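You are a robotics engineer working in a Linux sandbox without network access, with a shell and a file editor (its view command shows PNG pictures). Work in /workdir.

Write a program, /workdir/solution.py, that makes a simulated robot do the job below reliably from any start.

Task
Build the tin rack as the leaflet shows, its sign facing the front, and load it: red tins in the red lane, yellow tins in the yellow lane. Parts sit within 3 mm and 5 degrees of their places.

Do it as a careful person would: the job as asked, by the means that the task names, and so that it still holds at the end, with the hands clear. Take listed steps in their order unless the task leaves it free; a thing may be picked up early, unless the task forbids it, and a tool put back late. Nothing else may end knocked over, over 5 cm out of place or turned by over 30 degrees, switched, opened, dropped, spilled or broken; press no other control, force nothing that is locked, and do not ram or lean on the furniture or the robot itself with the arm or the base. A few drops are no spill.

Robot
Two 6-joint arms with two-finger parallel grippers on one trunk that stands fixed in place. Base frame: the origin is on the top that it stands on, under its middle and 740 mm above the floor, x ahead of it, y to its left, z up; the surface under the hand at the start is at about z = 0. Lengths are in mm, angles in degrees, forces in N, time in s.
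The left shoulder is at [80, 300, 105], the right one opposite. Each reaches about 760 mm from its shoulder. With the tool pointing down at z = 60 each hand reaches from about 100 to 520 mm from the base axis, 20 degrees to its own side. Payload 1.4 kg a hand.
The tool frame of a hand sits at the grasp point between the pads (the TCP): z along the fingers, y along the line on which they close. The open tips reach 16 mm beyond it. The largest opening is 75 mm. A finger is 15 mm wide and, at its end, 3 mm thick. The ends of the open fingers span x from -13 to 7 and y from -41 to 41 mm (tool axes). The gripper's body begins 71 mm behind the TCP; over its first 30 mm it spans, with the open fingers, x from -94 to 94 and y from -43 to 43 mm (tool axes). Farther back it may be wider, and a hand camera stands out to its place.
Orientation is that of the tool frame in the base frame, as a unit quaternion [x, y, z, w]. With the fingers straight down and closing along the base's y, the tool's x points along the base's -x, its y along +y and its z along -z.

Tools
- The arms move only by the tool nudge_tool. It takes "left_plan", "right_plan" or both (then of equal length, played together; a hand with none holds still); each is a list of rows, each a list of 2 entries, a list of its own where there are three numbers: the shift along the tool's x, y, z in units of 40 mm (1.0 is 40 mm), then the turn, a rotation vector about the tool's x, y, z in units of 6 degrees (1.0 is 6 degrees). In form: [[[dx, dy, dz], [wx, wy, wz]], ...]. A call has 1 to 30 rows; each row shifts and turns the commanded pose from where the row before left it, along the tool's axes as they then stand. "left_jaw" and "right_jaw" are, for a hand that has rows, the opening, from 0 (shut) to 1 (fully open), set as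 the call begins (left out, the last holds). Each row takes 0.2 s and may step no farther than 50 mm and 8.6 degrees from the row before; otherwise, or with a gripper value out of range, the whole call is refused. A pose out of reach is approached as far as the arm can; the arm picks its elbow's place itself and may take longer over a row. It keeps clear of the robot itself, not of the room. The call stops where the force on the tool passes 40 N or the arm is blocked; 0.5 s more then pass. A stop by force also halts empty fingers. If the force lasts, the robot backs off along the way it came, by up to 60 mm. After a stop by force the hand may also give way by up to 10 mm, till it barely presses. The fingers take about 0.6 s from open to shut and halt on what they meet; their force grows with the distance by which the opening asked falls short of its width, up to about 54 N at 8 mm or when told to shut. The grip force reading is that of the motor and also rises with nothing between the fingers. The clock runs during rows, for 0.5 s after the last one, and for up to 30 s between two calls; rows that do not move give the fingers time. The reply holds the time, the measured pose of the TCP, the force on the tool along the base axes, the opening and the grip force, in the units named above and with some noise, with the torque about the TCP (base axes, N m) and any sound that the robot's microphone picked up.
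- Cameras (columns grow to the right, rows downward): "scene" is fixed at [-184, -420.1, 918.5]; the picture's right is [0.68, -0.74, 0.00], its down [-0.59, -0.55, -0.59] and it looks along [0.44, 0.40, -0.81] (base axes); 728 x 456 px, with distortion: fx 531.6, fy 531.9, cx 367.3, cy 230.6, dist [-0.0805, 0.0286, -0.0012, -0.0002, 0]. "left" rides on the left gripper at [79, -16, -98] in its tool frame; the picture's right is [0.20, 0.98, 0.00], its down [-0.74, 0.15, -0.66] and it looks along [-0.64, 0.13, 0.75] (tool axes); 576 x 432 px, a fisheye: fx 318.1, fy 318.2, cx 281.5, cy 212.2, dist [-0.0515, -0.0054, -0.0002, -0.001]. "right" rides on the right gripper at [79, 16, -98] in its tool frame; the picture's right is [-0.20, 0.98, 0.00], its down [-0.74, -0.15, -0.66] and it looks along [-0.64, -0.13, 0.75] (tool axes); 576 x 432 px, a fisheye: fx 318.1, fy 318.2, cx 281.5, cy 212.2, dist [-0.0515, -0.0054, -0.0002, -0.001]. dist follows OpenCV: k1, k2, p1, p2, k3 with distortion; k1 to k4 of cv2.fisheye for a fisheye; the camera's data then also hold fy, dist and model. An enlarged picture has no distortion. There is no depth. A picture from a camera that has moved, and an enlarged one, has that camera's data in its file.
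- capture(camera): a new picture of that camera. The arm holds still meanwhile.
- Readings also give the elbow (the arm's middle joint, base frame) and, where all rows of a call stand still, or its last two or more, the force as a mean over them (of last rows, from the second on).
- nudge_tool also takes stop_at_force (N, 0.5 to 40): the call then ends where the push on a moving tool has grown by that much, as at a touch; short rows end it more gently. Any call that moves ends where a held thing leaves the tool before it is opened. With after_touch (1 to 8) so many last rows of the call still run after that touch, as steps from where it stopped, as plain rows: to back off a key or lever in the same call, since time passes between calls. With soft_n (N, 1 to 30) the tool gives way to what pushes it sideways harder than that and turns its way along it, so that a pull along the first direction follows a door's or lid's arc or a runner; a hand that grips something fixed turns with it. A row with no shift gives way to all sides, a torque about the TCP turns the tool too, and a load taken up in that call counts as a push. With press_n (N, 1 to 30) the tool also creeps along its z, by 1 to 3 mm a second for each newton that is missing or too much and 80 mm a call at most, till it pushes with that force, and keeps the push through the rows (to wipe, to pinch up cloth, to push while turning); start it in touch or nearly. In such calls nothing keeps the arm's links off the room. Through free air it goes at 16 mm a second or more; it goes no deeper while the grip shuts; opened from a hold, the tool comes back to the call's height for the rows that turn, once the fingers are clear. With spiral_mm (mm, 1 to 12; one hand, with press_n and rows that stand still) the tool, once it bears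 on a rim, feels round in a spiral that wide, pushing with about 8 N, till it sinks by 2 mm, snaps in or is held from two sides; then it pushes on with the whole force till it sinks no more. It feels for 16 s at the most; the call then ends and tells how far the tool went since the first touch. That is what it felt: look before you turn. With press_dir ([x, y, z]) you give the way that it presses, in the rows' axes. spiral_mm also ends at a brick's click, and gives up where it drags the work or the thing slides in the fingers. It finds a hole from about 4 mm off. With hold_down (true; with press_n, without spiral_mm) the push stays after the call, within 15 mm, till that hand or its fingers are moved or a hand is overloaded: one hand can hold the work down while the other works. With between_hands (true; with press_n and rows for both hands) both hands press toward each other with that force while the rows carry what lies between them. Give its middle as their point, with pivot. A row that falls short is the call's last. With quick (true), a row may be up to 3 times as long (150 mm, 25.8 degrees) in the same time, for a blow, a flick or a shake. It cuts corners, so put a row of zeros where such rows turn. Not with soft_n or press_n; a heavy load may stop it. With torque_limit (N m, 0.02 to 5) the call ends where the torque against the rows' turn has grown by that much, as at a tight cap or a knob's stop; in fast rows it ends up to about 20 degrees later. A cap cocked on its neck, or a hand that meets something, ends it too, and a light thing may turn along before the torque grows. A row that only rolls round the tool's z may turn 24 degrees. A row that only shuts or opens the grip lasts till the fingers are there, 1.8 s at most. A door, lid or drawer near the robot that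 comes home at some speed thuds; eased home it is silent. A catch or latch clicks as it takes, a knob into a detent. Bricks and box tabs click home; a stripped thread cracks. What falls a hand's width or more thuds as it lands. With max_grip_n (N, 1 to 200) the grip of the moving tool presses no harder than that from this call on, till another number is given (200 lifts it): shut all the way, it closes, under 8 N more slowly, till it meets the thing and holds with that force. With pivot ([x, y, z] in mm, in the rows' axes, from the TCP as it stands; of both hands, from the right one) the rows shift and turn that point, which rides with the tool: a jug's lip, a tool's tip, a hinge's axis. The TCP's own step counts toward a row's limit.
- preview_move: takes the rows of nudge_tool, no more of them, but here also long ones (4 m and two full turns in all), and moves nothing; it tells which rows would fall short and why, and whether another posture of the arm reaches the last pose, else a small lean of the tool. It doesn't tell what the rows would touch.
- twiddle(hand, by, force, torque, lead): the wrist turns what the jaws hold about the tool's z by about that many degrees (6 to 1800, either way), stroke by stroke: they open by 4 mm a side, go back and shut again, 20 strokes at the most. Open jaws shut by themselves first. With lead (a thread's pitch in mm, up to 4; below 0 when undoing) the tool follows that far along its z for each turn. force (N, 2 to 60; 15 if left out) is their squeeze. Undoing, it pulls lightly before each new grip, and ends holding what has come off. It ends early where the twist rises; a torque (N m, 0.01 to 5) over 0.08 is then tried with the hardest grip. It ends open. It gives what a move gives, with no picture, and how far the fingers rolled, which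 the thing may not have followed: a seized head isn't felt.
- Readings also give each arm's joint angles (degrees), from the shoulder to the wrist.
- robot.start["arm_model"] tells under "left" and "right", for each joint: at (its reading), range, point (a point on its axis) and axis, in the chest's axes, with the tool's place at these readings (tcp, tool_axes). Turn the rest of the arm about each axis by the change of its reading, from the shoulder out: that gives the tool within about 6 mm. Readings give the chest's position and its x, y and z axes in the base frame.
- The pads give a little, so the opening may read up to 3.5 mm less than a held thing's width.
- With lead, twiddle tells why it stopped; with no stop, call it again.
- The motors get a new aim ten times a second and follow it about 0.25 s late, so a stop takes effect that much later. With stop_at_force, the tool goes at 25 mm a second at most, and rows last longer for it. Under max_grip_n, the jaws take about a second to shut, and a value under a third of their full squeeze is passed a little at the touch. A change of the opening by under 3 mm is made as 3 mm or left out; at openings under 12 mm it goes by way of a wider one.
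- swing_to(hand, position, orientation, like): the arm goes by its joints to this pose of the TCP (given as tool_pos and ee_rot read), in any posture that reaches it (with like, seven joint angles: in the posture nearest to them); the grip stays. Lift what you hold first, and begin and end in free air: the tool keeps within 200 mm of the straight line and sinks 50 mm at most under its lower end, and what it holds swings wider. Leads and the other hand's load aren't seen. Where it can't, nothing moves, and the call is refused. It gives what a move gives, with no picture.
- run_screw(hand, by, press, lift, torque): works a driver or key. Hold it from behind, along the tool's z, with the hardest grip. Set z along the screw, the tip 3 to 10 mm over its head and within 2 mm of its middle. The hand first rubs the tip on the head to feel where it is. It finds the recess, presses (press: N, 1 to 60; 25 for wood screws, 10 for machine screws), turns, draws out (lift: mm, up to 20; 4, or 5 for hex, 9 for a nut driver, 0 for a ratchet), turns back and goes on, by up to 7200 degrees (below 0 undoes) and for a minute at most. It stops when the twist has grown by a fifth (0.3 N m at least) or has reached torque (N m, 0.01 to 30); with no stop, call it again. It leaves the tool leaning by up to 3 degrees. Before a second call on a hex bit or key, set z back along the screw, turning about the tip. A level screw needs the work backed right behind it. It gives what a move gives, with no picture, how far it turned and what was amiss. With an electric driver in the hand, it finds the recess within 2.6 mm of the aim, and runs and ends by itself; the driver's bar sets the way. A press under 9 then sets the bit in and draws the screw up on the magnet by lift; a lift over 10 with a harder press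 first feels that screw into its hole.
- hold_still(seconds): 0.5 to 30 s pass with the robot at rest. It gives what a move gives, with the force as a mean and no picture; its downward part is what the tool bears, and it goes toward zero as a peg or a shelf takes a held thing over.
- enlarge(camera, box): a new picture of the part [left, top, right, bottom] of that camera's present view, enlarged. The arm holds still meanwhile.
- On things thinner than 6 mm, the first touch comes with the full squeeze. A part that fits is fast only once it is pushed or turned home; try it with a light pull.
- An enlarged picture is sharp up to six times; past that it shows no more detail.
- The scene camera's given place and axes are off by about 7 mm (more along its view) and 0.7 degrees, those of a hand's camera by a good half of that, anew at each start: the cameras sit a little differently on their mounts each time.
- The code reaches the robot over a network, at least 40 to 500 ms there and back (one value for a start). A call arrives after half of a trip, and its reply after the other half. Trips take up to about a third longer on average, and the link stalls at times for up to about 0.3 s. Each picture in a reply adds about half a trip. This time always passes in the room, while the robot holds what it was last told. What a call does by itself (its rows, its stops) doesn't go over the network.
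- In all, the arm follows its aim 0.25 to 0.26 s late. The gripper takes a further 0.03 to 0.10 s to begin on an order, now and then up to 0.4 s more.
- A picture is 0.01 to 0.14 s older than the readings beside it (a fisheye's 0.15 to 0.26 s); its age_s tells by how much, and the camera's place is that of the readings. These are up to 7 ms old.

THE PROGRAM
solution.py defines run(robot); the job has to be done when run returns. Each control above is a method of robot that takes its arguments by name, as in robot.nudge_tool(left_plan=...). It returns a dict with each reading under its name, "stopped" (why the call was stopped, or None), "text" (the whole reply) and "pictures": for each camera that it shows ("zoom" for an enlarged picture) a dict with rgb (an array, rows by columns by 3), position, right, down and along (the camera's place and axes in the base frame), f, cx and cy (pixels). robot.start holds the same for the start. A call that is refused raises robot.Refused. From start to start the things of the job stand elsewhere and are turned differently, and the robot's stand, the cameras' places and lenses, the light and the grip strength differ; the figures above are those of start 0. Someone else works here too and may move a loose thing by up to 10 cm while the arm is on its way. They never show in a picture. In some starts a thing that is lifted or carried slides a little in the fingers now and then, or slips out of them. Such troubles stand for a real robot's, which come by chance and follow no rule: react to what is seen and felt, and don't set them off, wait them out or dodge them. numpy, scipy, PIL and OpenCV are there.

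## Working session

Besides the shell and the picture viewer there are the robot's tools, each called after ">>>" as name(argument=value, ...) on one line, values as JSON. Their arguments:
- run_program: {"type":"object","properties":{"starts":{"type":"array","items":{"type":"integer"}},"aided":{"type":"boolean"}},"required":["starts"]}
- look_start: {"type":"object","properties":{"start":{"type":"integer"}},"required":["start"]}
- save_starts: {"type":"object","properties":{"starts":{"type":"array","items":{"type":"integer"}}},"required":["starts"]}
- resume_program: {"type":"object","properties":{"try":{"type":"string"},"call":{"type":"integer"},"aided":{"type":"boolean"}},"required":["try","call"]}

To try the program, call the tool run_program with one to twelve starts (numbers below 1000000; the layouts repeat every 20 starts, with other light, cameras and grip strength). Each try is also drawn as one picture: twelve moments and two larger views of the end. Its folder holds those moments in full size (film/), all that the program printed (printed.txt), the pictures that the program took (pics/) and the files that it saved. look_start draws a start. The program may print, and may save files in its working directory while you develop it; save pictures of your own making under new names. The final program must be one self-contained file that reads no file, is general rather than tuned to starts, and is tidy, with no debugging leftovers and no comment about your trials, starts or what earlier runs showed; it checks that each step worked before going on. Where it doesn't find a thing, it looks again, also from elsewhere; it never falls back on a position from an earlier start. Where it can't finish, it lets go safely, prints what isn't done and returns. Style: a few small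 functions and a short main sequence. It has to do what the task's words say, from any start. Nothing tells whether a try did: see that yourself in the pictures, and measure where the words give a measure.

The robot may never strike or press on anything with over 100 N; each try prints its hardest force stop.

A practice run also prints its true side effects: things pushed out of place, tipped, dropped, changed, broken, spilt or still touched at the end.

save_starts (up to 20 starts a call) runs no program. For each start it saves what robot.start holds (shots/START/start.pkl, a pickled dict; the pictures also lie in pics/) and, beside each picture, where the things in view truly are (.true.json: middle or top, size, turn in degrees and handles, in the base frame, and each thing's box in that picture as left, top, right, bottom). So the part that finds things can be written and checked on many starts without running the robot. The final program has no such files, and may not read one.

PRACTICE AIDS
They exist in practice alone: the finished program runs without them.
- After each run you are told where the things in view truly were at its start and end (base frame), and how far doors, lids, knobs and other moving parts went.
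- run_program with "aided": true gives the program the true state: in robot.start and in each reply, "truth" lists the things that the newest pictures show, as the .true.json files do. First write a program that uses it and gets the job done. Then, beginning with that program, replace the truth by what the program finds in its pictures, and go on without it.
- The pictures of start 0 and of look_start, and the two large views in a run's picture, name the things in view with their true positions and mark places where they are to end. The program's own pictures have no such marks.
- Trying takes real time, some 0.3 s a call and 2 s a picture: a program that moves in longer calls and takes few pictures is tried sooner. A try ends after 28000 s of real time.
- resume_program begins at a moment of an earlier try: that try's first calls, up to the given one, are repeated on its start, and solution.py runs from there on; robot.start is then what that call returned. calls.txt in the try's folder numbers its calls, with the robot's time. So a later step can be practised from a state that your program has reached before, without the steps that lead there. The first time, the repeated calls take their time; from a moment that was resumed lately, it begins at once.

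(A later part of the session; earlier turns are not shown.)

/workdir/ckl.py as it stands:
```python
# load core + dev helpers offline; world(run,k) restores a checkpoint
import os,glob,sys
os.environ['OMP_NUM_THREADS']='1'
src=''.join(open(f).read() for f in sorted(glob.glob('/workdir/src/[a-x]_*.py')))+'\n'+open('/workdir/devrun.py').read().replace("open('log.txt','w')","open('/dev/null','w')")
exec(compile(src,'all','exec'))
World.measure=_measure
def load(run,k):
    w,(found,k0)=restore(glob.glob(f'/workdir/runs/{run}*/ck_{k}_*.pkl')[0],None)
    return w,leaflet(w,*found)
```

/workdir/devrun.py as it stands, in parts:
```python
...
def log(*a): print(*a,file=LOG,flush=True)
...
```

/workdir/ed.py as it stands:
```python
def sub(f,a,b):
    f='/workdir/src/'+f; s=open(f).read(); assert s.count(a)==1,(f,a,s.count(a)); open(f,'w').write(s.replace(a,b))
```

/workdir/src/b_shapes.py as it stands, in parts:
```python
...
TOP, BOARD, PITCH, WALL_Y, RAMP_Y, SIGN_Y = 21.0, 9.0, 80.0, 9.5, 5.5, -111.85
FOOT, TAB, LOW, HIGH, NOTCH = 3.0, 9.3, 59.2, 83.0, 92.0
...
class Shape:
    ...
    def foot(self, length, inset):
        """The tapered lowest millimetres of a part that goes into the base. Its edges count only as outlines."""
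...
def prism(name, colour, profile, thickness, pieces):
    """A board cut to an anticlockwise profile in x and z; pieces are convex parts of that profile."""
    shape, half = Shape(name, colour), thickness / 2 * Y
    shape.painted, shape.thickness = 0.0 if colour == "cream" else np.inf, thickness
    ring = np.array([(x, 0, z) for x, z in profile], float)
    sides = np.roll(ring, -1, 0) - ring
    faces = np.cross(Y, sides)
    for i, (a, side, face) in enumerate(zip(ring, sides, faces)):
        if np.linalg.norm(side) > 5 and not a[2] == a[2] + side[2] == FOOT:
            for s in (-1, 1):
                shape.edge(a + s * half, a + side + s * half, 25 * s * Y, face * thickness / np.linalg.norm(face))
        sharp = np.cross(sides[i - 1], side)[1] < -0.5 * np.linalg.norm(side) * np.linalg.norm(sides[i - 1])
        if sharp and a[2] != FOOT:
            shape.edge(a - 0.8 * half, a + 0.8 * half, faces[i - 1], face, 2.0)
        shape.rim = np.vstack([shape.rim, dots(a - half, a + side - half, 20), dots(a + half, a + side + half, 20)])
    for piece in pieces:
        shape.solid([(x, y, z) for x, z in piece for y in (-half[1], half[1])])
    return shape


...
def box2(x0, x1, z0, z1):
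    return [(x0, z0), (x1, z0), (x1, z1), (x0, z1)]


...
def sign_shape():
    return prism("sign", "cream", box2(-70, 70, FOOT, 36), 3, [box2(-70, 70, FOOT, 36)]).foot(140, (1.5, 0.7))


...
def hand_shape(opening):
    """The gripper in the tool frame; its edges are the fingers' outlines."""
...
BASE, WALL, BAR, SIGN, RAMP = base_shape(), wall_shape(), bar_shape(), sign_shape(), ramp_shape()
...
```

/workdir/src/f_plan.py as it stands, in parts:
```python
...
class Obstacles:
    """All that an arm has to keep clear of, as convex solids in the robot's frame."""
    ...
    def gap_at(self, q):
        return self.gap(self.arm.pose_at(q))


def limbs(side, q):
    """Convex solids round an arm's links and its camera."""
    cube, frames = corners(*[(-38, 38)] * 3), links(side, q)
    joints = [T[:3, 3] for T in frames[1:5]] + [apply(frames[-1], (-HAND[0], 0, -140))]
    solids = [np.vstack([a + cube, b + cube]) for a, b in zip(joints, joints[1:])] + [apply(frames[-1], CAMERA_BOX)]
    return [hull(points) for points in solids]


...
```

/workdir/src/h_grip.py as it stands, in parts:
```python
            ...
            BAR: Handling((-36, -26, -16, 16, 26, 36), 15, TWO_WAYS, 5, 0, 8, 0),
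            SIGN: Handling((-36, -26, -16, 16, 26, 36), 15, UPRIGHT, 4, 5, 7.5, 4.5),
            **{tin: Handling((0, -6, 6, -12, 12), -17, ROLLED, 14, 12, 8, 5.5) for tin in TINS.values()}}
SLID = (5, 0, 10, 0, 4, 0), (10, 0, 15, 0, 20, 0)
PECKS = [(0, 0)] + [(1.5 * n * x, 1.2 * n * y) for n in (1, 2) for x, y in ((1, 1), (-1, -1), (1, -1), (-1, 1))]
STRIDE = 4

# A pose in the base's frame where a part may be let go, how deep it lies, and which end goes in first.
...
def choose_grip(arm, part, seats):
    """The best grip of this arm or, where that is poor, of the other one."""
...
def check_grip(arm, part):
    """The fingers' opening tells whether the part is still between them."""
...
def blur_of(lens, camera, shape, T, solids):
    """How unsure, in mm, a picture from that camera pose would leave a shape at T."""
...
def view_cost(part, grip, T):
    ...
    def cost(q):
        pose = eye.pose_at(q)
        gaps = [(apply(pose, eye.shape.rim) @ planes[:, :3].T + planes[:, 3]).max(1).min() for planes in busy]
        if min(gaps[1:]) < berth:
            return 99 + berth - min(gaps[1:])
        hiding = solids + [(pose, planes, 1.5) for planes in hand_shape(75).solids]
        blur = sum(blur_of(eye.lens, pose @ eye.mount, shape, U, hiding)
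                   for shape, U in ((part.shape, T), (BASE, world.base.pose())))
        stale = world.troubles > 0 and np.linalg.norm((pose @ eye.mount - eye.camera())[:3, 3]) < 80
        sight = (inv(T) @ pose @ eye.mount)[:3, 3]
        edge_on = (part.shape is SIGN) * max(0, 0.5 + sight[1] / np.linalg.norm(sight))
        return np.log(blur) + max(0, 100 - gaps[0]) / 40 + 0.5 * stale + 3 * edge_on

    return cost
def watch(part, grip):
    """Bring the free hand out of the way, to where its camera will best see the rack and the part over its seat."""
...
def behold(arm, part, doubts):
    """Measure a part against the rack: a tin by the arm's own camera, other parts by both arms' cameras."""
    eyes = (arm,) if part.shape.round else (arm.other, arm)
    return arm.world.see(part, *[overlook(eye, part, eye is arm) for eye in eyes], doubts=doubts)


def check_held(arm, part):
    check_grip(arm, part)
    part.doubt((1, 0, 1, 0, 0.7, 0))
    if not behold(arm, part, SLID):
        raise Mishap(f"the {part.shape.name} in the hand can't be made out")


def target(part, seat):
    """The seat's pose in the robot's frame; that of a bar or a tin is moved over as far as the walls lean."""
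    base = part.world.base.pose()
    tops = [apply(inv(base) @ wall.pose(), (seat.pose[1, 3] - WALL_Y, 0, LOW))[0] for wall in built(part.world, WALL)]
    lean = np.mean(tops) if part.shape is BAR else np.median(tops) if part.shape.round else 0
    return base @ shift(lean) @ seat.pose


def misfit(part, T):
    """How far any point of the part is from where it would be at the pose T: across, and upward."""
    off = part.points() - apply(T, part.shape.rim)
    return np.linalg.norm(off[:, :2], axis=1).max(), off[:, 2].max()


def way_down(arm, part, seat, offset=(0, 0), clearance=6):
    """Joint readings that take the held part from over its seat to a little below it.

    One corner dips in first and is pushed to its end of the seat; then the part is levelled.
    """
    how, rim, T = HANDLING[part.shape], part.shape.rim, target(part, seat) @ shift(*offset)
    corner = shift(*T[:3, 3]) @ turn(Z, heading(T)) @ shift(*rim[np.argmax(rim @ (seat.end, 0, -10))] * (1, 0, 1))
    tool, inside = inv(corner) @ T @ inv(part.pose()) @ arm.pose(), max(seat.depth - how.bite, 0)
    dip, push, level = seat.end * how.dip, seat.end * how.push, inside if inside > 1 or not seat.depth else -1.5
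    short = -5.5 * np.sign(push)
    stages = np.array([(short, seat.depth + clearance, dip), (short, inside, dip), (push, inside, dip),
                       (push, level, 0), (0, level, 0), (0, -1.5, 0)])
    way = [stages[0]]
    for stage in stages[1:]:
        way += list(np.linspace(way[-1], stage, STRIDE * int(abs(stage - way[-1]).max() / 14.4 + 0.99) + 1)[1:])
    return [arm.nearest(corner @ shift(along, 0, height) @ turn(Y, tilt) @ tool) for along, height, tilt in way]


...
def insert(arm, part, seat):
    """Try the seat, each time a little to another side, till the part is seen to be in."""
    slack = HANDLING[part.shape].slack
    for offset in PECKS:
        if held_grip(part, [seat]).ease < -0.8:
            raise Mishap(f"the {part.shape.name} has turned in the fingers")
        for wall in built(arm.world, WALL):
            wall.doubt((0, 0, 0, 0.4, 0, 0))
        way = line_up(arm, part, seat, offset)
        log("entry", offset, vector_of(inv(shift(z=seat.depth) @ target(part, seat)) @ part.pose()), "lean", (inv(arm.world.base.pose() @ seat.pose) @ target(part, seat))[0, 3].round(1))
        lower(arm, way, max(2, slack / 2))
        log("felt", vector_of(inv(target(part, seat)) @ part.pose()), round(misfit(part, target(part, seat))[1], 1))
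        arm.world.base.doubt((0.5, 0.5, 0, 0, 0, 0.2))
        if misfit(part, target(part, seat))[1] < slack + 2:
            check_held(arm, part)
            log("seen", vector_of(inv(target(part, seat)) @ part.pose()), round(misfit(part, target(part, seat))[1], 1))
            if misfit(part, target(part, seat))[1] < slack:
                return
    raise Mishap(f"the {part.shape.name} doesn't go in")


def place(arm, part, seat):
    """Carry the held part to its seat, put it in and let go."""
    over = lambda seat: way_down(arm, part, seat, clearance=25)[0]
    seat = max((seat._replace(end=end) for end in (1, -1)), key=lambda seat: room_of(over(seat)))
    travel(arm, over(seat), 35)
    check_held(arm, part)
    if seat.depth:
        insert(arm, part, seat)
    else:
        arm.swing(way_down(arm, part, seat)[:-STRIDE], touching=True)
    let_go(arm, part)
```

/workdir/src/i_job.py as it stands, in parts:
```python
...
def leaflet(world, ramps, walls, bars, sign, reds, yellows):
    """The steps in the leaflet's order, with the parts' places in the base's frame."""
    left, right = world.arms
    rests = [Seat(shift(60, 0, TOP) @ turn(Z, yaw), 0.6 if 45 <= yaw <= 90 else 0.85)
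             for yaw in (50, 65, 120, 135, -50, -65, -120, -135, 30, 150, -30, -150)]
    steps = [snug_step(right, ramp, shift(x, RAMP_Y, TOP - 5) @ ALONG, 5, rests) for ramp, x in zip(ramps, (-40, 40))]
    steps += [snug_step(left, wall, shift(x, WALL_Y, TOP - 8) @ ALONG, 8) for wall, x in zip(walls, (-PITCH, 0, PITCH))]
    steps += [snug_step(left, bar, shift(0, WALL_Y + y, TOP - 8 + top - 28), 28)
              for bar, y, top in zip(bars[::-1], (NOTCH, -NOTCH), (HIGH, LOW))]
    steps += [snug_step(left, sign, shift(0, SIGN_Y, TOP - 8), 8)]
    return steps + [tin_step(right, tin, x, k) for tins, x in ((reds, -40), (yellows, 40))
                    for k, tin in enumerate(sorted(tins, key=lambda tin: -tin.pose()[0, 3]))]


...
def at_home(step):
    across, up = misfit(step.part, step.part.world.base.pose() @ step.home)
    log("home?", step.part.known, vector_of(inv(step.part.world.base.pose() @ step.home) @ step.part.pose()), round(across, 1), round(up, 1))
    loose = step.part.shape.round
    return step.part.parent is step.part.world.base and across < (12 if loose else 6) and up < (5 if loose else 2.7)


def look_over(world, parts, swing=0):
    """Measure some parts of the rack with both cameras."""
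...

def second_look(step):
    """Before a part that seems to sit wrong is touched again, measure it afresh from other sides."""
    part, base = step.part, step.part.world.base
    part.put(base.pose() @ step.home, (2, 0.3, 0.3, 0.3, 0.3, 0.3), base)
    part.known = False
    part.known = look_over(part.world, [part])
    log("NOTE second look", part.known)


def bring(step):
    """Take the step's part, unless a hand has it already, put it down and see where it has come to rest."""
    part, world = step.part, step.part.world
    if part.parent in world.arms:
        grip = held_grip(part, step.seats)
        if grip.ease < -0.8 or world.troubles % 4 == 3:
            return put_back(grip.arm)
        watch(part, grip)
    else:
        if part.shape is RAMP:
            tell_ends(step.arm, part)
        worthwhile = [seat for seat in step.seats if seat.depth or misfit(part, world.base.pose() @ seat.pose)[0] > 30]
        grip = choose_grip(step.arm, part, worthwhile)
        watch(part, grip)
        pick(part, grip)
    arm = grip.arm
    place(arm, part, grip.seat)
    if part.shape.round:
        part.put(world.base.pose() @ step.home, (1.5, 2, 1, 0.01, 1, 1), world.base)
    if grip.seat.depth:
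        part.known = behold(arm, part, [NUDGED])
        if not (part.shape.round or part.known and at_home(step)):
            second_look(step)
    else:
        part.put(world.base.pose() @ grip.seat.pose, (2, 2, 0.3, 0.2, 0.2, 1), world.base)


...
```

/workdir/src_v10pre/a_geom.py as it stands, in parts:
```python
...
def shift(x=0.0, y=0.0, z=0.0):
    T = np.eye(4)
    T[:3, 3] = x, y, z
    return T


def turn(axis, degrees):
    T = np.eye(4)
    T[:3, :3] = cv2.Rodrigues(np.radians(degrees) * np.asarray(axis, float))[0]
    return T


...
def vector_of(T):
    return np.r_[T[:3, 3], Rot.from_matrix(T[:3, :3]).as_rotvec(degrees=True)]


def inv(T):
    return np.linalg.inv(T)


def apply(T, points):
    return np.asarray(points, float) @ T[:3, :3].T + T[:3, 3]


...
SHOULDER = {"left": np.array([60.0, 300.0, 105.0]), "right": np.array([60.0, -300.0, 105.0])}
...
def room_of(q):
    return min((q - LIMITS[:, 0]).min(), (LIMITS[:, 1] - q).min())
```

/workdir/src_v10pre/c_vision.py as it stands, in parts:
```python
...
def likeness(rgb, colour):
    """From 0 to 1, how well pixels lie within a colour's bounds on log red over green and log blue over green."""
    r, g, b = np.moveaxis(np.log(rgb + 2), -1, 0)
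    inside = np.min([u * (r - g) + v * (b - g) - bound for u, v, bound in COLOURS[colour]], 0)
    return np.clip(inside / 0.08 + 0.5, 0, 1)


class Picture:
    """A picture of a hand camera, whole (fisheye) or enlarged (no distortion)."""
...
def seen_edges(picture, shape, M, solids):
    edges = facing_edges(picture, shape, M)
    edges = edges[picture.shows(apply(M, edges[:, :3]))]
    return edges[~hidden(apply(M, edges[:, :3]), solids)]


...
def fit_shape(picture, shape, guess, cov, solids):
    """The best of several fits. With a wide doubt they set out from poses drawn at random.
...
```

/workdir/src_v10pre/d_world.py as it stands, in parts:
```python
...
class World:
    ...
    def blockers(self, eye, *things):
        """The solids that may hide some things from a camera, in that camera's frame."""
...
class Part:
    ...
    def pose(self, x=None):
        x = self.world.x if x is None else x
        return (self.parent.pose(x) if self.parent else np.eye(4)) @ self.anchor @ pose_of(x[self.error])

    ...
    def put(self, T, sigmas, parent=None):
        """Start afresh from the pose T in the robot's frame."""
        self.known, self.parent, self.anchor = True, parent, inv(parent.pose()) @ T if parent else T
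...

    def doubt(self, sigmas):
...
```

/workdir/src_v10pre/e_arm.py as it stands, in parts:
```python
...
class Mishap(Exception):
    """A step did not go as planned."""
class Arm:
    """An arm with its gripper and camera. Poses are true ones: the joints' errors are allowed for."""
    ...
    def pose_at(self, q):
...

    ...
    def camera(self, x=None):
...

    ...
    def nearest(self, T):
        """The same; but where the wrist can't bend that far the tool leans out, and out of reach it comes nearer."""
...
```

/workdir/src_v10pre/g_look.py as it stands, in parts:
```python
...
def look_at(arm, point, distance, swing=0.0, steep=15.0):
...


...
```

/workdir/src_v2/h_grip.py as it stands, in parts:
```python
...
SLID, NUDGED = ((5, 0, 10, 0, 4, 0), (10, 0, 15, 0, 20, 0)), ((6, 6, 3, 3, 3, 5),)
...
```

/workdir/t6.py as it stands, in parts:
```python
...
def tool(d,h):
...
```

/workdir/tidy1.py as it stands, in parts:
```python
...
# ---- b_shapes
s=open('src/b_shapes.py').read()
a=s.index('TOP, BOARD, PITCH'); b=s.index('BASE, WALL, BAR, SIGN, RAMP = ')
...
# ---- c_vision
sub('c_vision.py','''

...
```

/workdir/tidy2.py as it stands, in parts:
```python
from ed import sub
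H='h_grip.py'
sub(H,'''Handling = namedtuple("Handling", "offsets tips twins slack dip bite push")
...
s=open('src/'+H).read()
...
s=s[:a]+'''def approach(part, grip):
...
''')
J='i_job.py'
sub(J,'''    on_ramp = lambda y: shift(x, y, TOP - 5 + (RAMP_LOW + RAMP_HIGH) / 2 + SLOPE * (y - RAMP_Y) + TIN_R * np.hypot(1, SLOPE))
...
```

```bash
cd /workdir; export OMP_NUM_THREADS=1; python3 - <<'EOF'
from ed import sub
sub('b_shapes.py','''    shape.painted, shape.thickness = 0.0 if colour == "cream" else np.inf, thickness
''','''    shape.painted, shape.thickness = np.inf, thickness
''')
sub('b_shapes.py','''    return prism("sign", "cream", box2(-70, 70, FOOT, 36), 3, [box2(-70, 70, FOOT, 36)]).foot(140, (1.5, 0.7))
''','''    """The sign is mostly seen edge-on, so the short edges across it get more samples."""
    shape = prism("sign", "cream", box2(-70, 70, FOOT, 36), 3, [box2(-70, 70, FOOT, 36)]).foot(140, (1.5, 0.7))
    across = shape.edges[abs(shape.edges[:, 4]) > 0.9]
    shape.edges = np.vstack([shape.edges] + [across + np.r_[y * Y, np.zeros(9)] for y in (-0.6, -0.3, 0.3, 0.6)])
    return shape
''')
sub('c_vision.py','''    return np.clip(inside / 0.08 + 0.5, 0, 1)
''','''    return np.clip(inside / 0.08 + 0.5, 0, 1) * (rgb.max(-1) > 10)
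''')
sub('h_grip.py','''        edge_on = (part.shape is SIGN) * max(0, 0.5 + sight[1] / np.linalg.norm(sight))
        return np.log(blur) + max(0, 100 - gaps[0]) / 40 + 0.5 * stale + 3 * edge_on
''','''        behind = (part.shape is SIGN) * max(0, 0.26 + sight[1] / np.linalg.norm(sight))
        return np.log(blur) + max(0, 100 - gaps[0]) / 40 + 0.5 * stale + 3 * behind
''')
sub('h_grip.py','UPRIGHT, 4, 5, 7.5, 4.5)','UPRIGHT, 4, 5, 8.6, 4.5)')
sub('i_job.py','shift(0, SIGN_Y, TOP - 8), 8)','shift(0, SIGN_Y, TOP - 9.5), 9.5)')
EOF
cat > t36.py <<'EOF'
# replay of all own-camera / watcher fits of the sign outside the held phase, with the present shape
exec(open('ckl.py').read())
import re
from multiprocessing import Pool
np.set_printoptions(precision=1,suppress=True,linewidth=170)
def job(run):
    t=open(f'runs/{run}/log.txt').read().split('== checkpoint 7 ')[1].split('== checkpoint')[0]
    out=[]
    for tag,part in (('kit',t.split('rise')[0]),('after',t.split("'left_jaw': 0.2")[-1])):
        for n,side,old in dict.fromkeys(re.findall(r'  o(\d+) (\w) sign\s+(\S+)',part)):
            for f in sorted(glob.glob(f'runs/{run}/m{n}_*.pkl')):
                d=pickle.load(open(f,'rb'))
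                if d['name']=='sign':
                    fit=fit_shape(Picture(d['pic'],None),SIGN,d['guess'],d['cov'],d['blockers'])
                    cam=inv(fit.pose)[:3,3]
                    out.append(f"{tag} {side} y{cam[1]:.0f} {old}>{fit.share:.2f}/{fit.support:.2f}/{fit.count} {vector_of(inv(d['pose'])@fit.pose)[[0,1,2,4]]}"); break
    return run+' '+' | '.join(out)
if __name__=='__main__':
    with Pool(2) as p:
        for l in p.map(job,open('v/runs.txt').read().split()): print(l)
EOF
python3 t36.py; Q=1 python3 signtest.py "pass" "[(0,0,0),(0,-8,0)]"
```

```text
046_start92 kit l y-21 0.97/0.72/118>0.95/0.62/130 [ 0.   0.1 -0.3  0. ] | kit l y-18 1.00/1.00/103>0.97/0.60/112 [ 0.1  0.1 -0.2 -0. ] | after r y124 0.93/0.63/60>0.96/0.75/68 [-0.  0.  0.  0.] | after l y-22 0.93/0.71/75>0.89/0.33/79 [-0. -0. -0. -0.]
046_start93 kit l y-18 0.94/0.66/113>0.94/0.73/124 [ 0.   0.  -0.1  0. ] | kit l y-17 0.97/0.84/116>0.97/0.85/128 [0. 0. 0. 0.] | after r y70 0.97/0.91/75>0.94/0.77/83 [-0.   0.1  0.   0.1] | after l y-23 0.99/0.73/86>0.94/0.35/90 [-0. -0.  0. -0.]
046_start94 kit l y-14 0.92/0.60/103>0.90/0.47/114 [ 0. -0.  0. -0.] | kit l y-12 0.94/0.75/106>0.95/0.78/118 [ 0.   0.  -0.1  0. ] | after r y-59 0.95/0.47/74>0.96/0.76/78 [-0.2  0.1  0.2 -0.3] | after l y-13 0.70/0.60/82>0.70/0.55/86 [ 0.2  0.   0.2 -0.1]
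046_start95 kit l y-8 0.95/0.72/74>0.95/0.73/86 [ 0.  0.  0. -0.] | kit l y-10 0.94/0.71/98>0.95/0.72/110 [ 0.  -0.   0.1  0. ] | after r y-8 0.92/0.49/66>0.93/0.49/74 [ 0.   0.  -0.1 -0.1] | after l y-11 0.90/0.43/61>0.79/0.60/77 [-0.7 -0.3 -0.4 -0. ]
046_start96 kit l y-13 0.91/0.54/92>0.92/0.61/103 [ 0.   0.   0.1 -0. ] | kit l y-13 0.94/0.47/109>0.95/0.76/121 [ 0.1 -0.1  0.8 -0.1] | after r y-144 0.99/0.86/100>0.94/0.57/108 [-0.2 -0.1  0.1  0.1] | after l y-12 0.99/0.98/73>0.96/0.94/78 [-0.1 -0.  -0.1  0. ]
046_start97 kit l y-12 0.92/0.58/87>0.94/0.63/98 [ 0.1  0.1 -0.4  0.1] | kit l y-12 0.93/0.54/104>0.91/0.26/116 [ 0.   0.  -0.1  0. ] | after r y-29 0.88/0.49/75>0.90/0.52/83 [-0.  0.  0. -0.] | after l y-13 0.74/0.47/73>0.73/0.56/79 [-0.5 -0.1 -0.3 -0. ] | after r y-23 1.00/1.00/69>1.00/1.00/76 [-0.1  0.1 -0.1 -0.1] | after l y-8 0.98/0.40/56>0.98/0.83/59 [-1.  -0.2 -0.6  0. ]
046_start98 kit l y-15 0.96/0.58/96>0.97/0.80/107 [ 0.3  0.1 -0.2  0. ] | kit l y-14 0.95/0.73/107>0.96/0.75/119 [ 0.2  0.  -0.1  0.1] | after r y-81 0.94/0.70/88>0.91/0.57/92 [-0.2 -0.1  0.2 -0.1] | after l y-12 0.83/0.44/64>0.86/0.69/70 [ 0.7 -0.1  0.4 -0. ]
046_start99 kit l y-16 0.94/0.64/106>0.93/0.58/118 [ 0.1  0.  -0.2  0. ] | kit l y-16 0.99/0.84/105>0.99/0.86/117 [0.  0.  0.1 0.1] | after r y-90 1.00/1.00/85>1.00/1.00/93 [ 0.1 -0.1 -0.1 -0.1] | after l y-19 0.99/0.65/83>0.95/0.42/87 [0. 0. 0. 0.]
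046_start100 kit l y-20 0.95/0.90/118>0.95/0.91/130 [ 0.  0. -0. -0.] | kit l y-17 0.88/0.81/115>0.89/0.82/127 [ 0.1  0.  -0.2  0. ] | after r y-22 0.89/0.44/66>0.91/0.45/74 [ 0. -0. -0. -0.] | after l y-14 0.74/0.67/73>0.75/0.67/77 [-0.1 -0.  -0.  -0. ]
046_start110 kit l y-17 1.00/1.00/108>1.00/1.00/120 [ 0.1  0.  -0.   0. ] | kit l y-17 0.96/0.94/115>0.96/0.94/127 [ 0.  -0.   0.1 -0. ] | after r y-27 0.87/0.62/77>0.87/0.62/86 [-0.1 -0.   0.2  0.1] | after l y-15 0.70/0.54/79>0.74/0.69/81 [0.5 0.  0.3 0. ]
048_start107 kit l y-16 0.91/0.49/101>0.94/0.62/113 [ 0.3  0.1 -0.3  0.1] | kit l y-17 0.98/0.87/104>0.99/0.87/115 [0. 0. 0. 0.] | after r y-73 0.97/0.62/96>0.95/0.66/99 [-0.2  0.1  0.1 -0.2] | after l y-16 0.97/0.97/70>0.97/0.97/74 [ 0.1 -0.   0.1 -0. ]
048_start111 kit l y-25 0.98/0.72/102>0.97/0.74/110 [ 0.3  0.   0.  -0. ] | kit l y-23 0.85/0.79/95>0.88/0.80/99 [ 0. -0.  0. -0.] | after r y-68 0.85/0.56/59>0.83/0.45/63 [-0.1 -0.1  0.1  0. ] | after l y-28 0.53/0.42/72>0.41/0.10/75 [ 1.  -0.2  0.6 -0.1] | after r y-40 0.98/0.95/59>0.97/0.89/63 [-0.1  0.   0.1  0. ] | after l y-12 0.67/0.43/39>0.38/0.05/79 [11.7 -1.8  6.4 -1.8] | after l y12 0.90/0.56/48>0.88/0.51/52 [1.  0.1 1.4 0.8] | after r y-118 0.90/0.57/110>0.87/0.33/118 [ 0.  0. -0. -0.]
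041_start87 kit l y-15 0.93/0.68/103>0.94/0.69/115 [ 0.2  0.  -0.2  0. ] | kit l y-16 0.96/0.49/115>0.93/0.20/128 [-0. -0.  0.  0.] | after r y-21 0.82/0.40/65>0.85/0.55/74 [-0. -0. -0. -0.] | after l y-15 0.92/0.48/71>0.91/0.45/75 [ 0.5 -0.1  0.3 -0. ]
041_start88 kit l y-19 0.95/0.72/116>0.95/0.74/128 [ 0.1 -0.   0.  -0. ] | kit l y-17 0.96/0.95/105>0.97/0.95/117 [ 0.  0.  0. -0.] | after r y-83 0.84/0.45/74>0.83/0.38/83 [-0.2 -0.1  0.2 -0.3] | after l y-15 0.61/0.57/76>0.59/0.53/80 [ 0.3 -0.   0.1 -0. ] | after r y-71 0.99/0.91/75>0.99/0.91/83 [ 0.4 -0.2 -0.1 -0.2] | after l y-7 1.00/1.00/36>1.00/1.00/50 [-2.6  4.2 -2.2 -0.3] | after l y4 0.89/0.39/66>0.91/0.42/74 [ 1.1  0.1 -0.1  1.6] | after r y31 0.73/0.26/94>0.77/0.48/69 [  7.3   0.1 -10.3  -2.4] | after l y15 0.94/0.70/66>0.95/0.71/74 [-0.  0. -0. -0.] | after r y46 0.94/0.21/107>0.88/0.57/112 [ 0.8  0.3 -1.  -0.4]
041_start89 kit l y-15 0.98/0.94/90>0.98/0.94/98 [ 0.  -0.   0.1 -0. ] | kit l y-17 0.86/0.78/107>0.87/0.78/119 [ 0.  -0.   0.1 -0. ] | after r y236 1.00/1.00/36>1.00/1.00/54 [ 0.4 -2.8  1.4 -0.2] | after l y-26 0.89/0.60/76>0.81/0.13/80 [-0.  -0.   0.1  0.1]
039_start61 kit l y-16 0.95/0.71/109>0.94/0.62/121 [ 0.  -0.   0.1 -0. ] | kit l y-14 0.94/0.92/114>0.93/0.86/126 [0. 0. 0. 0.] | after r y-106 0.97/0.84/79>1.00/1.00/87 [-0.1  0.1  0.1 -0.1] | after l y-12 0.93/0.55/72>0.87/0.20/77 [-0. -0. -0.  0.]
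039_start62 kit l y-12 0.95/0.74/88>0.96/0.75/99 [ 0.2  0.  -0.1  0. ] | kit l y-14 0.97/0.86/111>0.97/0.84/123 [ 0.2  0.  -0.1  0. ] | after r y131 0.98/0.91/49>0.95/0.68/57 [ 0.1 -0.6 -0.2 -0.3] | after l y-19 0.94/0.93/90>0.96/0.94/94 [-0.1 -0.1 -0.  -0. ]
039_start63 kit l y-14 0.93/0.58/94>0.91/0.54/107 [ 0.1 -0.  -0.1  0. ] | kit l y-13 0.92/0.55/106>0.92/0.66/118 [ 0.1  0.1 -0.2  0. ] | after r y-17 0.97/0.92/68>1.00/1.00/74 [ 1.6 -0.2 -3.1 -0.4] | after l y-16 0.99/0.43/90>0.92/0.16/98 [-0.  -0.  -0.1  0. ]
039_start64 kit l y-20 0.92/0.62/114>0.94/0.71/125 [ 0.3  0.1 -0.3  0.1] | kit l y-17 0.96/0.83/114>0.96/0.84/125 [ 0.2  0.1 -0.1  0.1] | after r y-54 0.95/0.51/91>0.99/0.91/95 [-0.3  0.5  0.5 -0.2] | after l y-15 0.99/0.94/73>0.99/0.95/76 [-0.1  0.  -0.1  0. ]
039_start65 kit l y-21 0.96/0.68/117>0.95/0.60/129 [ 0.1  0.  -0.1 -0. ] | kit l y-19 0.91/0.85/104>0.92/0.85/116 [ 0.  0.  0. -0.]
039_start66 kit l y-18 0.93/0.59/107>0.93/0.60/119 [ 0.   0.  -0.3  0. ] | kit l y-17 0.95/0.85/104>0.97/0.88/117 [-0.  -0.   0.1 -0. ] | after r y36 0.96/0.89/75>0.96/0.90/83 [ 0.   0.  -0.1 -0. ] | after l y-22 0.99/0.66/86>0.96/0.42/90 [0. 0. 0. 0.]
prior error (0, 0, 0) runs 39 bad 2 in hand median abs [0.59, 0.83, 0.18] seated mean [-0.07, -0.15, 0.58, 0.16, 0.06, -0.14] rms [0.77, 0.88, 1.78, 0.26, 0.61, 0.36]
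prior error (0, -8, 0) runs 39 bad 4 in hand median abs [0.49, 0.82, 0.18] seated mean [0.09, 0.01, 0.14, 0.07, -0.05, -0.13] rms [0.8, 0.87, 0.95, 0.29, 0.47, 0.25]
```

```bash
cd /workdir; export OMP_NUM_THREADS=1; cat > t37.py <<'EOF'
exec(open('ckl.py').read())
from multiprocessing import Pool
np.set_printoptions(precision=0,suppress=True,linewidth=170)
def travel(eye,q,**k): eye.q=q
def job(run):
    w,steps=load(run,7); st=steps[7]
    grip=choose_grip(st.arm,st.part,st.seats); watch(st.part,grip); arm=grip.arm; eye=arm.other
    arm.shape=hand_shape(3); st.part.put(arm.pose()@inv(grip.tool),np.ones(6),arm); ob=Obstacles(arm)
    T=w.base.pose()@grip.seat.pose; v=(inv(T)@eye.camera())[:3,3]
    out=[]
    for z,yaw in ((0,0),(90,30),(90,45),(90,60),(60,45)):
        U=shift(z=z)@T@turn(Z,yaw)@shift(y=-25*(z==60)); q=arm.nearest(U@grip.tool); U=arm.pose_at(q)@inv(grip.tool); hand=hand_shape(3); working=limbs(arm.side,q)
        solids=[(o.pose(),pl,0.) for o in w.parts if o.known and o is not st.part for pl in o.shape.solids]+[(U@grip.tool,pl,1.5) for pl in hand.solids]+[(np.eye(4),pl,0.) for pl in working]+[(eye.pose(),pl,1.5) for pl in hand_shape(75).solids]
        C=inv(eye.camera()); out.append('%d n%d b%.1f r%.0f g%.0f'%(yaw,len(seen_edges(eye.lens,SIGN,C@U,[(C@a,b,m) for a,b,m in solids])),blur_of(eye.lens,eye.camera(),SIGN,U,solids),room_of(q),ob.gap_at(q)))
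    return f"{run} {arm.side[0]} {vector_of(w.base.pose())[[0,1,5]]} off {np.degrees(np.arcsin(-v[1]/np.linalg.norm(v))):.0f} x{grip.tool[0,3]:.0f} "+' | '.join(out)
if __name__=='__main__':
    with Pool(2) as p:
        for l in p.map(job,open('v/runs.txt').read().split()): print(l)
EOF
python3 t37.py
```

```text
046_start92 l [296. 113. -95.] off 16 x-16 0 n34 b4.8 r31 g-9 | 30 n113 b2.2 r10 g22 | 45 n108 b2.3 r10 g22 | 60 n89 b3.8 r10 g25 | 45 n70 b3.8 r16 g-1
046_start93 l [263.  27. -87.] off 4 x-16 0 n34 b4.8 r31 g-10 | 30 n111 b2.0 r10 g27 | 45 n113 b2.1 r11 g14 | 60 n115 b2.2 r11 g4 | 45 n106 b2.4 r17 g-3
046_start94 l [355. -16. -85.] off 16 x-16 0 n36 b4.1 r26 g-10 | 30 n113 b2.3 r5 g23 | 45 n115 b2.3 r5 g23 | 60 n111 b2.5 r6 g26 | 45 n107 b2.6 r12 g-2
046_start95 l [303.  44. -90.] off 7 x-16 0 n34 b4.8 r31 g-10 | 30 n100 b2.2 r10 g22 | 45 n106 b2.2 r10 g22 | 60 n108 b2.3 r10 g25 | 45 n105 b2.5 r17 g-2
046_start96 l [308. 103. -86.] off 23 x-16 0 n31 b4.9 r34 g-10 | 30 n84 b3.5 r13 g22 | 45 n77 b3.7 r13 g22 | 60 n76 b3.8 r13 g25 | 45 n70 b3.8 r20 g-1
046_start97 l [351.  48. -95.] off 20 x-16 0 n34 b4.8 r31 g-10 | 30 n114 b2.1 r11 g22 | 45 n115 b2.1 r11 g22 | 60 n110 b2.1 r11 g25 | 45 n101 b2.4 r18 g-2
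046_start98 l [358.  36. -82.] off 14 x-16 0 n37 b4.0 r26 g-9 | 30 n105 b2.3 r6 g22 | 45 n106 b2.3 r6 g22 | 60 n102 b2.5 r6 g25 | 45 n105 b2.6 r12 g-3
046_start99 l [328. 141. -88.] off 13 x-16 0 n39 b4.0 r32 g-10 | 30 n113 b2.2 r11 g22 | 45 n114 b2.3 r11 g22 | 60 n111 b2.6 r11 g25 | 45 n106 b2.5 r18 g-1
046_start100 l [324.  68. -94.] off 22 x-16 0 n38 b4.0 r30 g-10 | 30 n114 b2.1 r10 g24 | 45 n96 b2.6 r10 g24 | 60 n86 b3.8 r10 g26 | 45 n64 b4.0 r16 g-2
046_start110 l [316.   9. -81.] off 12 x-16 0 n39 b4.0 r29 g-10 | 30 n112 b2.1 r9 g22 | 45 n114 b2.2 r10 g22 | 60 n109 b2.5 r10 g25 | 45 n75 b3.7 r16 g-1
048_start107 l [302.  52. -90.] off 12 x-16 0 n34 b4.8 r31 g-10 | 30 n90 b3.4 r11 g22 | 45 n82 b3.5 r11 g22 | 60 n73 b3.8 r11 g25 | 45 n61 b3.7 r17 g-2
048_start111 l [327. -29. -79.] off 9 x-16 0 n34 b4.8 r20 g-10 | 30 n112 b2.3 r3 g25 | 45 n114 b2.3 r3 g25 | 60 n115 b2.3 r3 g26 | 45 n106 b2.6 r5 g-1
041_start87 l [286.  18. -78.] off 14 x-16 0 n34 b4.8 r28 g-9 | 30 n113 b2.0 r8 g23 | 45 n115 b2.1 r9 g23 | 60 n94 b3.1 r9 g26 | 45 n88 b3.6 r14 g-1
041_start88 l [289. 125. -83.] off 12 x-16 0 n38 b4.0 r32 g-10 | 30 n99 b2.3 r11 g23 | 45 n103 b2.4 r11 g23 | 60 n102 b2.6 r11 g26 | 45 n106 b2.6 r18 g-2
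041_start89 l [332.  66. -95.] off 22 x-16 0 n38 b4.0 r32 g-10 | 30 n114 b2.2 r11 g23 | 45 n102 b2.5 r11 g23 | 60 n89 b3.8 r11 g26 | 45 n68 b3.9 r18 g-2
039_start61 l [344. 128. -80.] off 17 x-16 0 n37 b4.0 r34 g-10 | 30 n85 b3.5 r14 g23 | 45 n80 b3.7 r14 g23 | 60 n72 b4.1 r14 g26 | 45 n63 b3.9 r21 g-2
039_start62 l [ 306.   98. -102.] off 12 x-16 0 n28 b4.9 r31 g-10 | 30 n91 b2.3 r10 g23 | 45 n113 b1.9 r10 g23 | 60 n109 b1.8 r10 g26 | 45 n81 b2.3 r17 g-1
039_start63 l [318. 133. -84.] off 28 x-16 0 n55 b3.5 r32 g-10 | 30 n115 b2.2 r11 g24 | 45 n110 b2.2 r11 g24 | 60 n110 b2.2 r11 g26 | 45 n102 b2.2 r18 g-2
039_start64 l [334.  21. -91.] off 10 x-16 0 n35 b4.2 r25 g-9 | 30 n112 b2.0 r5 g22 | 45 n114 b2.1 r5 g22 | 60 n110 b2.4 r5 g25 | 45 n74 b3.7 r11 g-2
039_start65 l [314.  80. -84.] off 12 x-16 0 n37 b4.1 r29 g-10 | 30 n102 b2.3 r9 g22 | 45 n104 b2.3 r9 g22 | 60 n101 b2.5 r9 g25 | 45 n106 b2.5 r15 g-1
039_start66 l [286.  87. -99.] off 18 x-16 0 n34 b4.8 r28 g-9 | 30 n92 b3.4 r7 g21 | 45 n86 b3.5 r7 g21 | 60 n78 b3.8 r7 g23 | 45 n70 b3.7 r14 g-2
```

```bash
cd /workdir; for r in 041_start88 048_start111; do echo == $r; awk '/== checkpoint 7 /{f=1} /== checkpoint 8 /{f=0} f' runs/$r/log.txt | grep -v '^#\|^hover\| base  ' | cut -c1-150 | tail -32; done
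```

```text
== 041_start88
== checkpoint 7 call 333 real 829 {'nudg': 324, 'prev': 52, 'capt': 172, 'enla': 74}
home? True [-175.32  143.69   -3.67    0.15    0.11   86.8 ] 322.5 -4.0
grip sign 0.62 [-16.   0.  31.] [ 0.  0. -1.] [0. 1. 0.] [   0.   -111.85   13.      0.      0.      0.  ] left
watch 4.16 [ 49.77 -39.64 116.19  63.76   4.29  21.42]
  o160 l sign       0.95/0.72/116 d [-2.7   2.38 -0.21  0.18  0.2  -0.25] s [2.67 1.94 1.43 0.32 0.4  0.64] 0.1s
  o161 l sign       0.96/0.95/105 d [-0.37 -0.29 -0.07  0.17  0.06 -0.08] s [1.92 0.41 1.25 0.27 0.39 0.16] 0.1s
rise [-4.6  -0.76 18.44]
  o164 r sign       0.99/0.90/99 d [-0.87 -0.9   0.43 -0.42 -0.17 -0.24] s [2.26 0.64 2.31 0.71 1.67 0.73] 0.1s
  o165 l sign       0.98/0.93/60 d [ 0.45  0.1   0.39 -0.11  0.07 -0.  ] s [1.52 0.37 0.72 0.3  0.28 0.15] 0.0s
  o168 r sign       1.00/1.00/98 d [-0.13 -0.08 -0.51  0.03  0.12 -0.02] s [1.07 0.24 1.13 0.19 0.73 0.14] 0.1s
  o169 l sign       0.98/0.93/60 d [ 0.08  0.07  0.25 -0.02  0.07  0.01] s [0.75 0.14 0.54 0.13 0.29 0.1 ] 0.0s
change 1.66
entry (0, 0) [ 4.56 -0.07 12.15 -0.05 -5.22  0.21] lean 0.0
felt [ 1.12 -1.2  -0.51 -0.23 -0.09 -0.42] -0.4
  o172 r sign       0.93/0.59/43 d [ 1.32  0.36  0.54 -0.03  0.18  0.15] s [1.09 0.27 1.18 0.21 0.76 0.16] 0.1s
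  o173 l sign       0.97/0.92/40 d [-1.1   0.04 -0.51 -0.   -0.08  0.03] s [0.84 0.11 0.68 0.11 0.5  0.09] 0.0s
seen [ 0.39  0.46 -1.19 -0.35  0.29 -0.09] -0.8
  o176 r sign       0.84/0.45/74 d [ 0.34 -0.92 -0.95  0.62 -0.1   0.2 ] s [1.52 1.51 1.52 1.   1.   0.7 ] 0.2s
  o177 l sign       0.61/0.57/76 d [-0.65  0.33 -0.2   0.15  0.1   0.26] s [2.32 1.09 1.47 0.85 0.51 0.23] 0.2s
  o178 r sign       0.99/0.91/75 d [ 1.    0.8   0.21  4.21 -0.33  0.1 ] s [6.19 6.19 3.36 3.16 3.16 5.05] 0.1s
  o179 l sign       1.00/1.00/36 d [ 1.82 -3.75  1.67 -0.18  0.28 -0.07] s [4.64 1.37 2.6  0.68 0.66 0.25] 0.2s
doubt (6, 6, 3, 3, 3, 5) right 0.98 against 0.7 True
home? True [ 7.22 -0.22  2.38  4.08 -0.45 -0.12] 7.5 3.0
doubt (3, 3, 0, 0, 0, 2) right 0.69 against 0.74 True
  o184 l sign       0.89/0.39/66 d [-0.24  0.36 -0.65  0.57  0.18  0.05] s [2.07 1.05 3.03 2.02 1.53 0.59] 0.2s
  o185 r sign       0.73/0.26/94 d [-4.02 -0.04  6.    0.85  1.26 -0.21] s [1.47 0.46 1.9  0.72 0.74 0.13] 0.1s
  o186 l sign       0.94/0.70/66 d [-0.1   2.18 -0.84  3.52  0.18  0.01] s [6.35 6.09 4.27 3.62 3.37 5.03] 0.1s
  o187 r sign       0.94/0.21/107 d [-8.16 -0.5  10.99 -1.3   3.48 -0.44] s [2.82 0.56 3.46 0.65 1.32 0.16] 0.2s
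doubt (6, 6, 3, 3, 3, 5) left 0.78 against 0.7 True
NOTE second look True
home? True [-0.14  2.18 -0.78  3.52  0.2   0.01] 2.2 -0.5
== 048_start111
== checkpoint 7 call 311 real 985 {'nudg': 592, 'prev': 69, 'capt': 163, 'enla': 61}
home? True [-232.3   137.44   -3.45    0.41    0.17   78.2 ] 354.5 -4.5
grip sign 0.63 [-16.   0.  31.] [ 0.  0. -1.] [0. 1. 0.] [   0.   -111.85   13.      0.      0.      0.  ] left
watch 4.93 [ -8.42 -21.51  93.97  81.34  26.77  68.09]
  o153 l sign       0.98/0.72/102 d [-0.22  0.77  0.54  0.04 -0.07 -0.26] s [2.79 2.1  1.73 0.36 0.43 0.65] 0.1s
  o154 l sign       0.85/0.79/95 d [-0.02 -0.28 -3.05  0.29  0.31 -0.04] s [1.8  0.7  1.66 0.33 0.41 0.12] 0.2s
rise [-1.17  1.56 20.19]
  o157 r sign       0.98/0.84/94 d [-0.4  -0.26  0.7  -0.1  -0.23  0.22] s [2.26 0.64 2.38 0.71 1.66 0.73] 0.1s
  o158 l sign       0.98/0.69/60 d [ 0.04  0.1   0.88 -0.32  0.07 -0.06] s [1.64 0.36 1.06 0.26 0.37 0.15] 0.1s
doubt (3, 3, 0, 0, 0, 2) right 0.7 against 0.74 True
  o161 r sign       0.99/0.70/69 d [ 1.48  1.18  0.06  0.13 -0.44  0.13] s [2.06 0.92 1.86 0.2  0.84 0.15] 0.1s
  o162 l sign       0.98/0.69/60 d [-0.41 -0.06  0.74 -0.07  0.26  0.02] s [0.93 0.16 1.02 0.13 0.48 0.12] 0.1s
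change 0.37
entry (0, 0) [ 5.25  0.02 13.48 -0.25 -5.05  0.01] lean -0.0
felt [ 0.45 -0.45 -0.48 -0.09 -0.51 -0.08] 0.2
doubt (3, 3, 0, 0, 0, 2) right 0.7 against 0.66 True
  o165 r sign       0.90/0.44/30 d [ 0.58  0.12 -0.66 -0.02  0.04  0.08] s [1.12 0.28 1.36 0.18 0.8  0.15] 0.2s
  o166 l sign       1.00/1.00/40 d [-0.54  0.02  0.2  -0.    0.27  0.01] s [0.89 0.14 0.87 0.11 0.64 0.1 ] 0.1s
seen [-0.99  0.27 -2.44 -0.34  0.15 -0.18] -2.3
  o169 r sign       0.85/0.56/59 d [ 0.01  0.06 -0.06  0.04 -0.25  0.16] s [1.54 1.51 1.53 1.   1.   0.7 ] 0.2s
  o170 l sign       0.53/0.42/72 d [ 0.15  0.18 -0.45 -0.2  -0.35 -0.18] s [1.29 0.62 1.25 0.86 0.68 0.23] 0.2s
  o171 r sign       0.98/0.95/59 d [ 0.42  4.05  0.2   6.47 -0.41  0.17] s [6.19 6.19 3.37 3.16 3.16 5.05] 0.1s
  o172 l sign       0.67/0.43/39 d [ 8.25 -1.25  5.13 -0.32 -1.21 -0.17] s [4.05 0.67 2.7  0.77 1.05 0.19] 0.2s
doubt (6, 6, 3, 3, 3, 5) right 0.78 against 0.67 True
home? True [ 7.73  2.57  2.84  5.79 -1.47 -0.26] 8.3 4.8
doubt (3, 3, 0, 0, 0, 2) right 0.71 against 0.66 True
  o177 l sign       0.90/0.56/48 d [-0.75 -0.84 -0.72  2.76 -0.64 -0.06] s [2.08 1.05 3.04 2.02 1.53 0.59] 0.2s
  o178 r sign       0.90/0.57/110 d [ 0.42  0.46 -1.93  1.06  0.52 -0.03] s [1.71 0.76 2.53 1.17 1.23 0.17] 0.1s
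NOTE second look True
home? True [-0.22 -0.23 -2.85  3.81 -0.05 -0.07] 2.7 -2.7
```

```bash
cd /workdir; export OMP_NUM_THREADS=1; cat runs/04[168]_*/log.txt runs/039_*/log.txt | grep '^seen' | awk '{print $NF}' | sort -n | head -12 | tr '\n' ' '; echo; cat runs/04[168]_*/log.txt runs/039_*/log.txt | grep '^home' | awk '$(NF-1)<12{print $NF}' | sort -n | head -20 | tr '\n' ' '
python3 - <<'EOF'
from ed import sub
sub('h_grip.py','''SLID = (5, 0, 10, 0, 4, 0), (10, 0, 15, 0, 20, 0)
''','''SLID, CREPT = [(5, 0, 10, 0, 4, 0), (10, 0, 15, 0, 20, 0)], [(2.5, 0, 1.5, 0, 5, 0)]
''')
sub('h_grip.py','''def check_held(arm, part):
    check_grip(arm, part)
    part.doubt((1, 0, 1, 0, 0.7, 0))
    if not behold(arm, part, SLID):
        raise Mishap(f"the {part.shape.name} in the hand can't be made out")
''','''def check_held(arm, part, face_on=False):
    """Measure how a part sits in the fingers. The sign, seen edge-on, isn't believed to have slid far."""
    check_grip(arm, part)
    part.doubt((1, 0, 1, 0, 0.7, 0))
    if not behold(arm, part, SLID if face_on or part.shape is not SIGN else CREPT):
        raise Mishap(f"the {part.shape.name} in the hand can't be made out")
''')
sub('h_grip.py','''def way_down(arm''','''def show_face(arm, sign, seat):
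    """Measure the held sign high over its seat, turned toward the watching camera."""
    shown = shift(z=90) @ target(sign, seat) @ turn(Z, np.copysign(32, SHOULDER[arm.side][1]))
    travel(arm, arm.nearest(shown @ inv(sign.pose()) @ arm.pose()), 35)
    check_held(arm, sign, face_on=True)


def way_down(arm''')
sub('h_grip.py','''            if misfit(part, target(part, seat))[1] < slack:
                return
''','''            if -SUNK < misfit(part, target(part, seat))[1] < slack:
                return
''')
sub('h_grip.py','STRIDE = 4\n','STRIDE, SUNK = 4, 6\n')
sub('h_grip.py','''    over = lambda seat: way_down(arm, part, seat, clearance=25)[0]
''','''    if part.shape is SIGN:
        show_face(arm, part, seat)
    over = lambda seat: way_down(arm, part, seat, clearance=25)[0]
''')
sub('i_job.py','''    loose = step.part.shape.round
    return step.part.parent is step.part.world.base and across < (12 if loose else 6) and up < (5 if loose else 2.7)
''','''    wide, high = (12, 5) if step.part.shape.round else (6, 2.7)
    return step.part.parent is step.part.world.base and across < wide and -SUNK < up < high
''')
sub('i_job.py','''def second_look(step):
    """Before a part that seems to sit wrong is touched again, measure it afresh from other sides."""
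''','''def second_look(step):
    """Measure a placed part afresh from other sides; the sign from further to the front."""
''')
sub('i_job.py','''    part.known = look_over(part.world, [part])
''','''    part.known = look_over(part.world, [part], 25 if part.shape is SIGN else 0)
''')
sub('i_job.py','''        part.known = behold(arm, part, [NUDGED])
''','''        part.known = part.shape is not SIGN and behold(arm, part, [NUDGED])
''')
EOF
cat > t38.py <<'EOF'
exec(open('ckl.py').read())
from multiprocessing import Pool
np.set_printoptions(precision=0,suppress=True,linewidth=170)
class R:
    def preview_move(s,**k): return {'text':''}
def swing(s,route,**k): s.q=s.aim=s.sent=route[-1]
Arm.swing=swing
def job(run):
    w,steps=load(run,8); w.robot=R(); sign=steps[7].part; out=[]
    try:
        for arm in w.arms:
            look_at(arm, apply(w.base.pose(), (0, 0, 45)), 380, float(sys.argv[1]) * np.sign(SHOULDER[arm.side][1]), 45)
    except Mishap as m: return f'{run} {m}'
    for eye in w.arms:
        v=(inv(sign.pose())@eye.camera())[:3,3]; M=inv(eye.camera())@sign.pose()
        out.append('%s cam %s off %.0f dist %.0f n%d'%(eye.side,eye.camera()[:3,3],np.degrees(np.arcsin(-v[1]/np.linalg.norm(v))),np.linalg.norm(v),len(seen_edges(eye.lens,SIGN,M,w.blockers(eye,sign)))))
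    return f"{run} {vector_of(w.base.pose())[[0,1,5]]} "+' | '.join(out)
if __name__=='__main__':
    with Pool(2) as p:
        for l in p.map(job,open('v/runs.txt').read().split()): print(l)
EOF
echo; python3 t38.py 25
```

```text
-16.4 -6.9 -6.4 -5.3 -5.2 -5.0 -4.9 -4.7 -4.2 -4.1 -3.8 -3.6 
-6.6 -6.6 -5.5 -3.7 -2.9 -2.9 -2.7 -2.7 -2.7 -2.7 -2.6 -2.6 -2.5 -2.5 -2.4 -2.4 -2.4 -2.3 -2.3 -2.3 
046_start92 [295. 113. -95.] left cam [ 77. 143. 288.] off 22 dist 297 n81 | right cam [108. -87. 308.] off 9 dist 371 n71
046_start93 [263.  27. -87.] left cam [ 56. 137. 280.] off 17 dist 308 n71 | right cam [  66. -162.  303.] off 15 dist 354 n74
046_start94 [355. -16. -85.] left cam [138. 159. 329.] off 12 dist 383 n70 | right cam [ 120. -157.  308.] off 21 dist 347 n72
046_start95 [303.  43. -89.] left cam [ 79. 199. 289.] off 18 dist 337 n74 | right cam [ 101. -140.  307.] off 14 dist 359 n71
046_start96 [308. 103. -86.] left cam [ 58. 128. 311.] off 22 dist 332 n54 | right cam [116. -63. 299.] off 14 dist 338 n59
046_start97 [351.  49. -94.] left cam [114. 182. 293.] off 21 dist 333 n75 | right cam [ 137. -115.  302.] off 12 dist 354 n72
046_start98 [358.  36. -82.] left cam [116. 174. 295.] off 17 dist 349 n72 | right cam [ 137. -124.  308.] off 21 dist 349 n72
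046_start99 [328. 141. -88.] left cam [ 92. 164. 284.] off 24 dist 301 n100 | right cam [136. -60. 307.] off 14 dist 365 n74
046_start100 [324.  68. -94.] left cam [ 88. 199. 294.] off 22 dist 332 n73 | right cam [ 117. -112.  305.] off 12 dist 363 n70
046_start110 [315.   9. -81.] left cam [ 97. 152. 292.] off 13 dist 341 n74 | right cam [  91. -160.  305.] off 22 dist 350 n73
048_start107 [301.  52. -89.] left cam [ 46. 126. 308.] off 24 dist 339 n54 | right cam [  99. -135.  307.] off 14 dist 362 n72
048_start111 [328. -27. -78.] left cam [110. 117. 298.] off 9 dist 349 n71 | right cam [  96. -179.  303.] off 22 dist 342 n72
041_start87 [286.  18. -78.] left cam [ 75. 190. 293.] off 9 dist 356 n67 | right cam [  80. -163.  309.] off 20 dist 350 n74
041_start88 [289. 124. -83.] left cam [112. 219. 268.] off 8 dist 285 n66 | right cam [111. -76. 303.] off 12 dist 352 n72
041_start89 [332.  66. -95.] left cam [ 99. 192. 295.] off 25 dist 331 n74 | right cam [ 119. -111.  309.] off 14 dist 364 n74
039_start61 [344. 128. -80.] left cam [111. 204. 316.] off 16 dist 343 n78 | right cam [147. -62. 305.] off 18 dist 350 n74
039_start62 [ 306.   98. -102.] left cam [ 75. 158. 281.] off 25 dist 302 n93 | right cam [108. -99. 307.] off 6 dist 382 n71
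039_start63 [318. 133. -84.] left cam [ 79. 169. 285.] off 24 dist 303 n100 | right cam [127. -61. 306.] off 16 dist 353 n76
039_start64 [334.  21. -91.] left cam [ 99. 174. 296.] off 20 dist 346 n73 | right cam [ 111. -141.  305.] off 16 dist 355 n73
039_start65 [313.  80. -84.] left cam [ 80. 143. 280.] off 22 dist 303 n93 | right cam [ 117. -105.  307.] off 17 dist 352 n74
039_start66 [285.  86. -99.] left cam [ 60. 138. 294.] off 23 dist 307 n90 | right cam [ 101. -107.  301.] off 6 dist 365 n68
```

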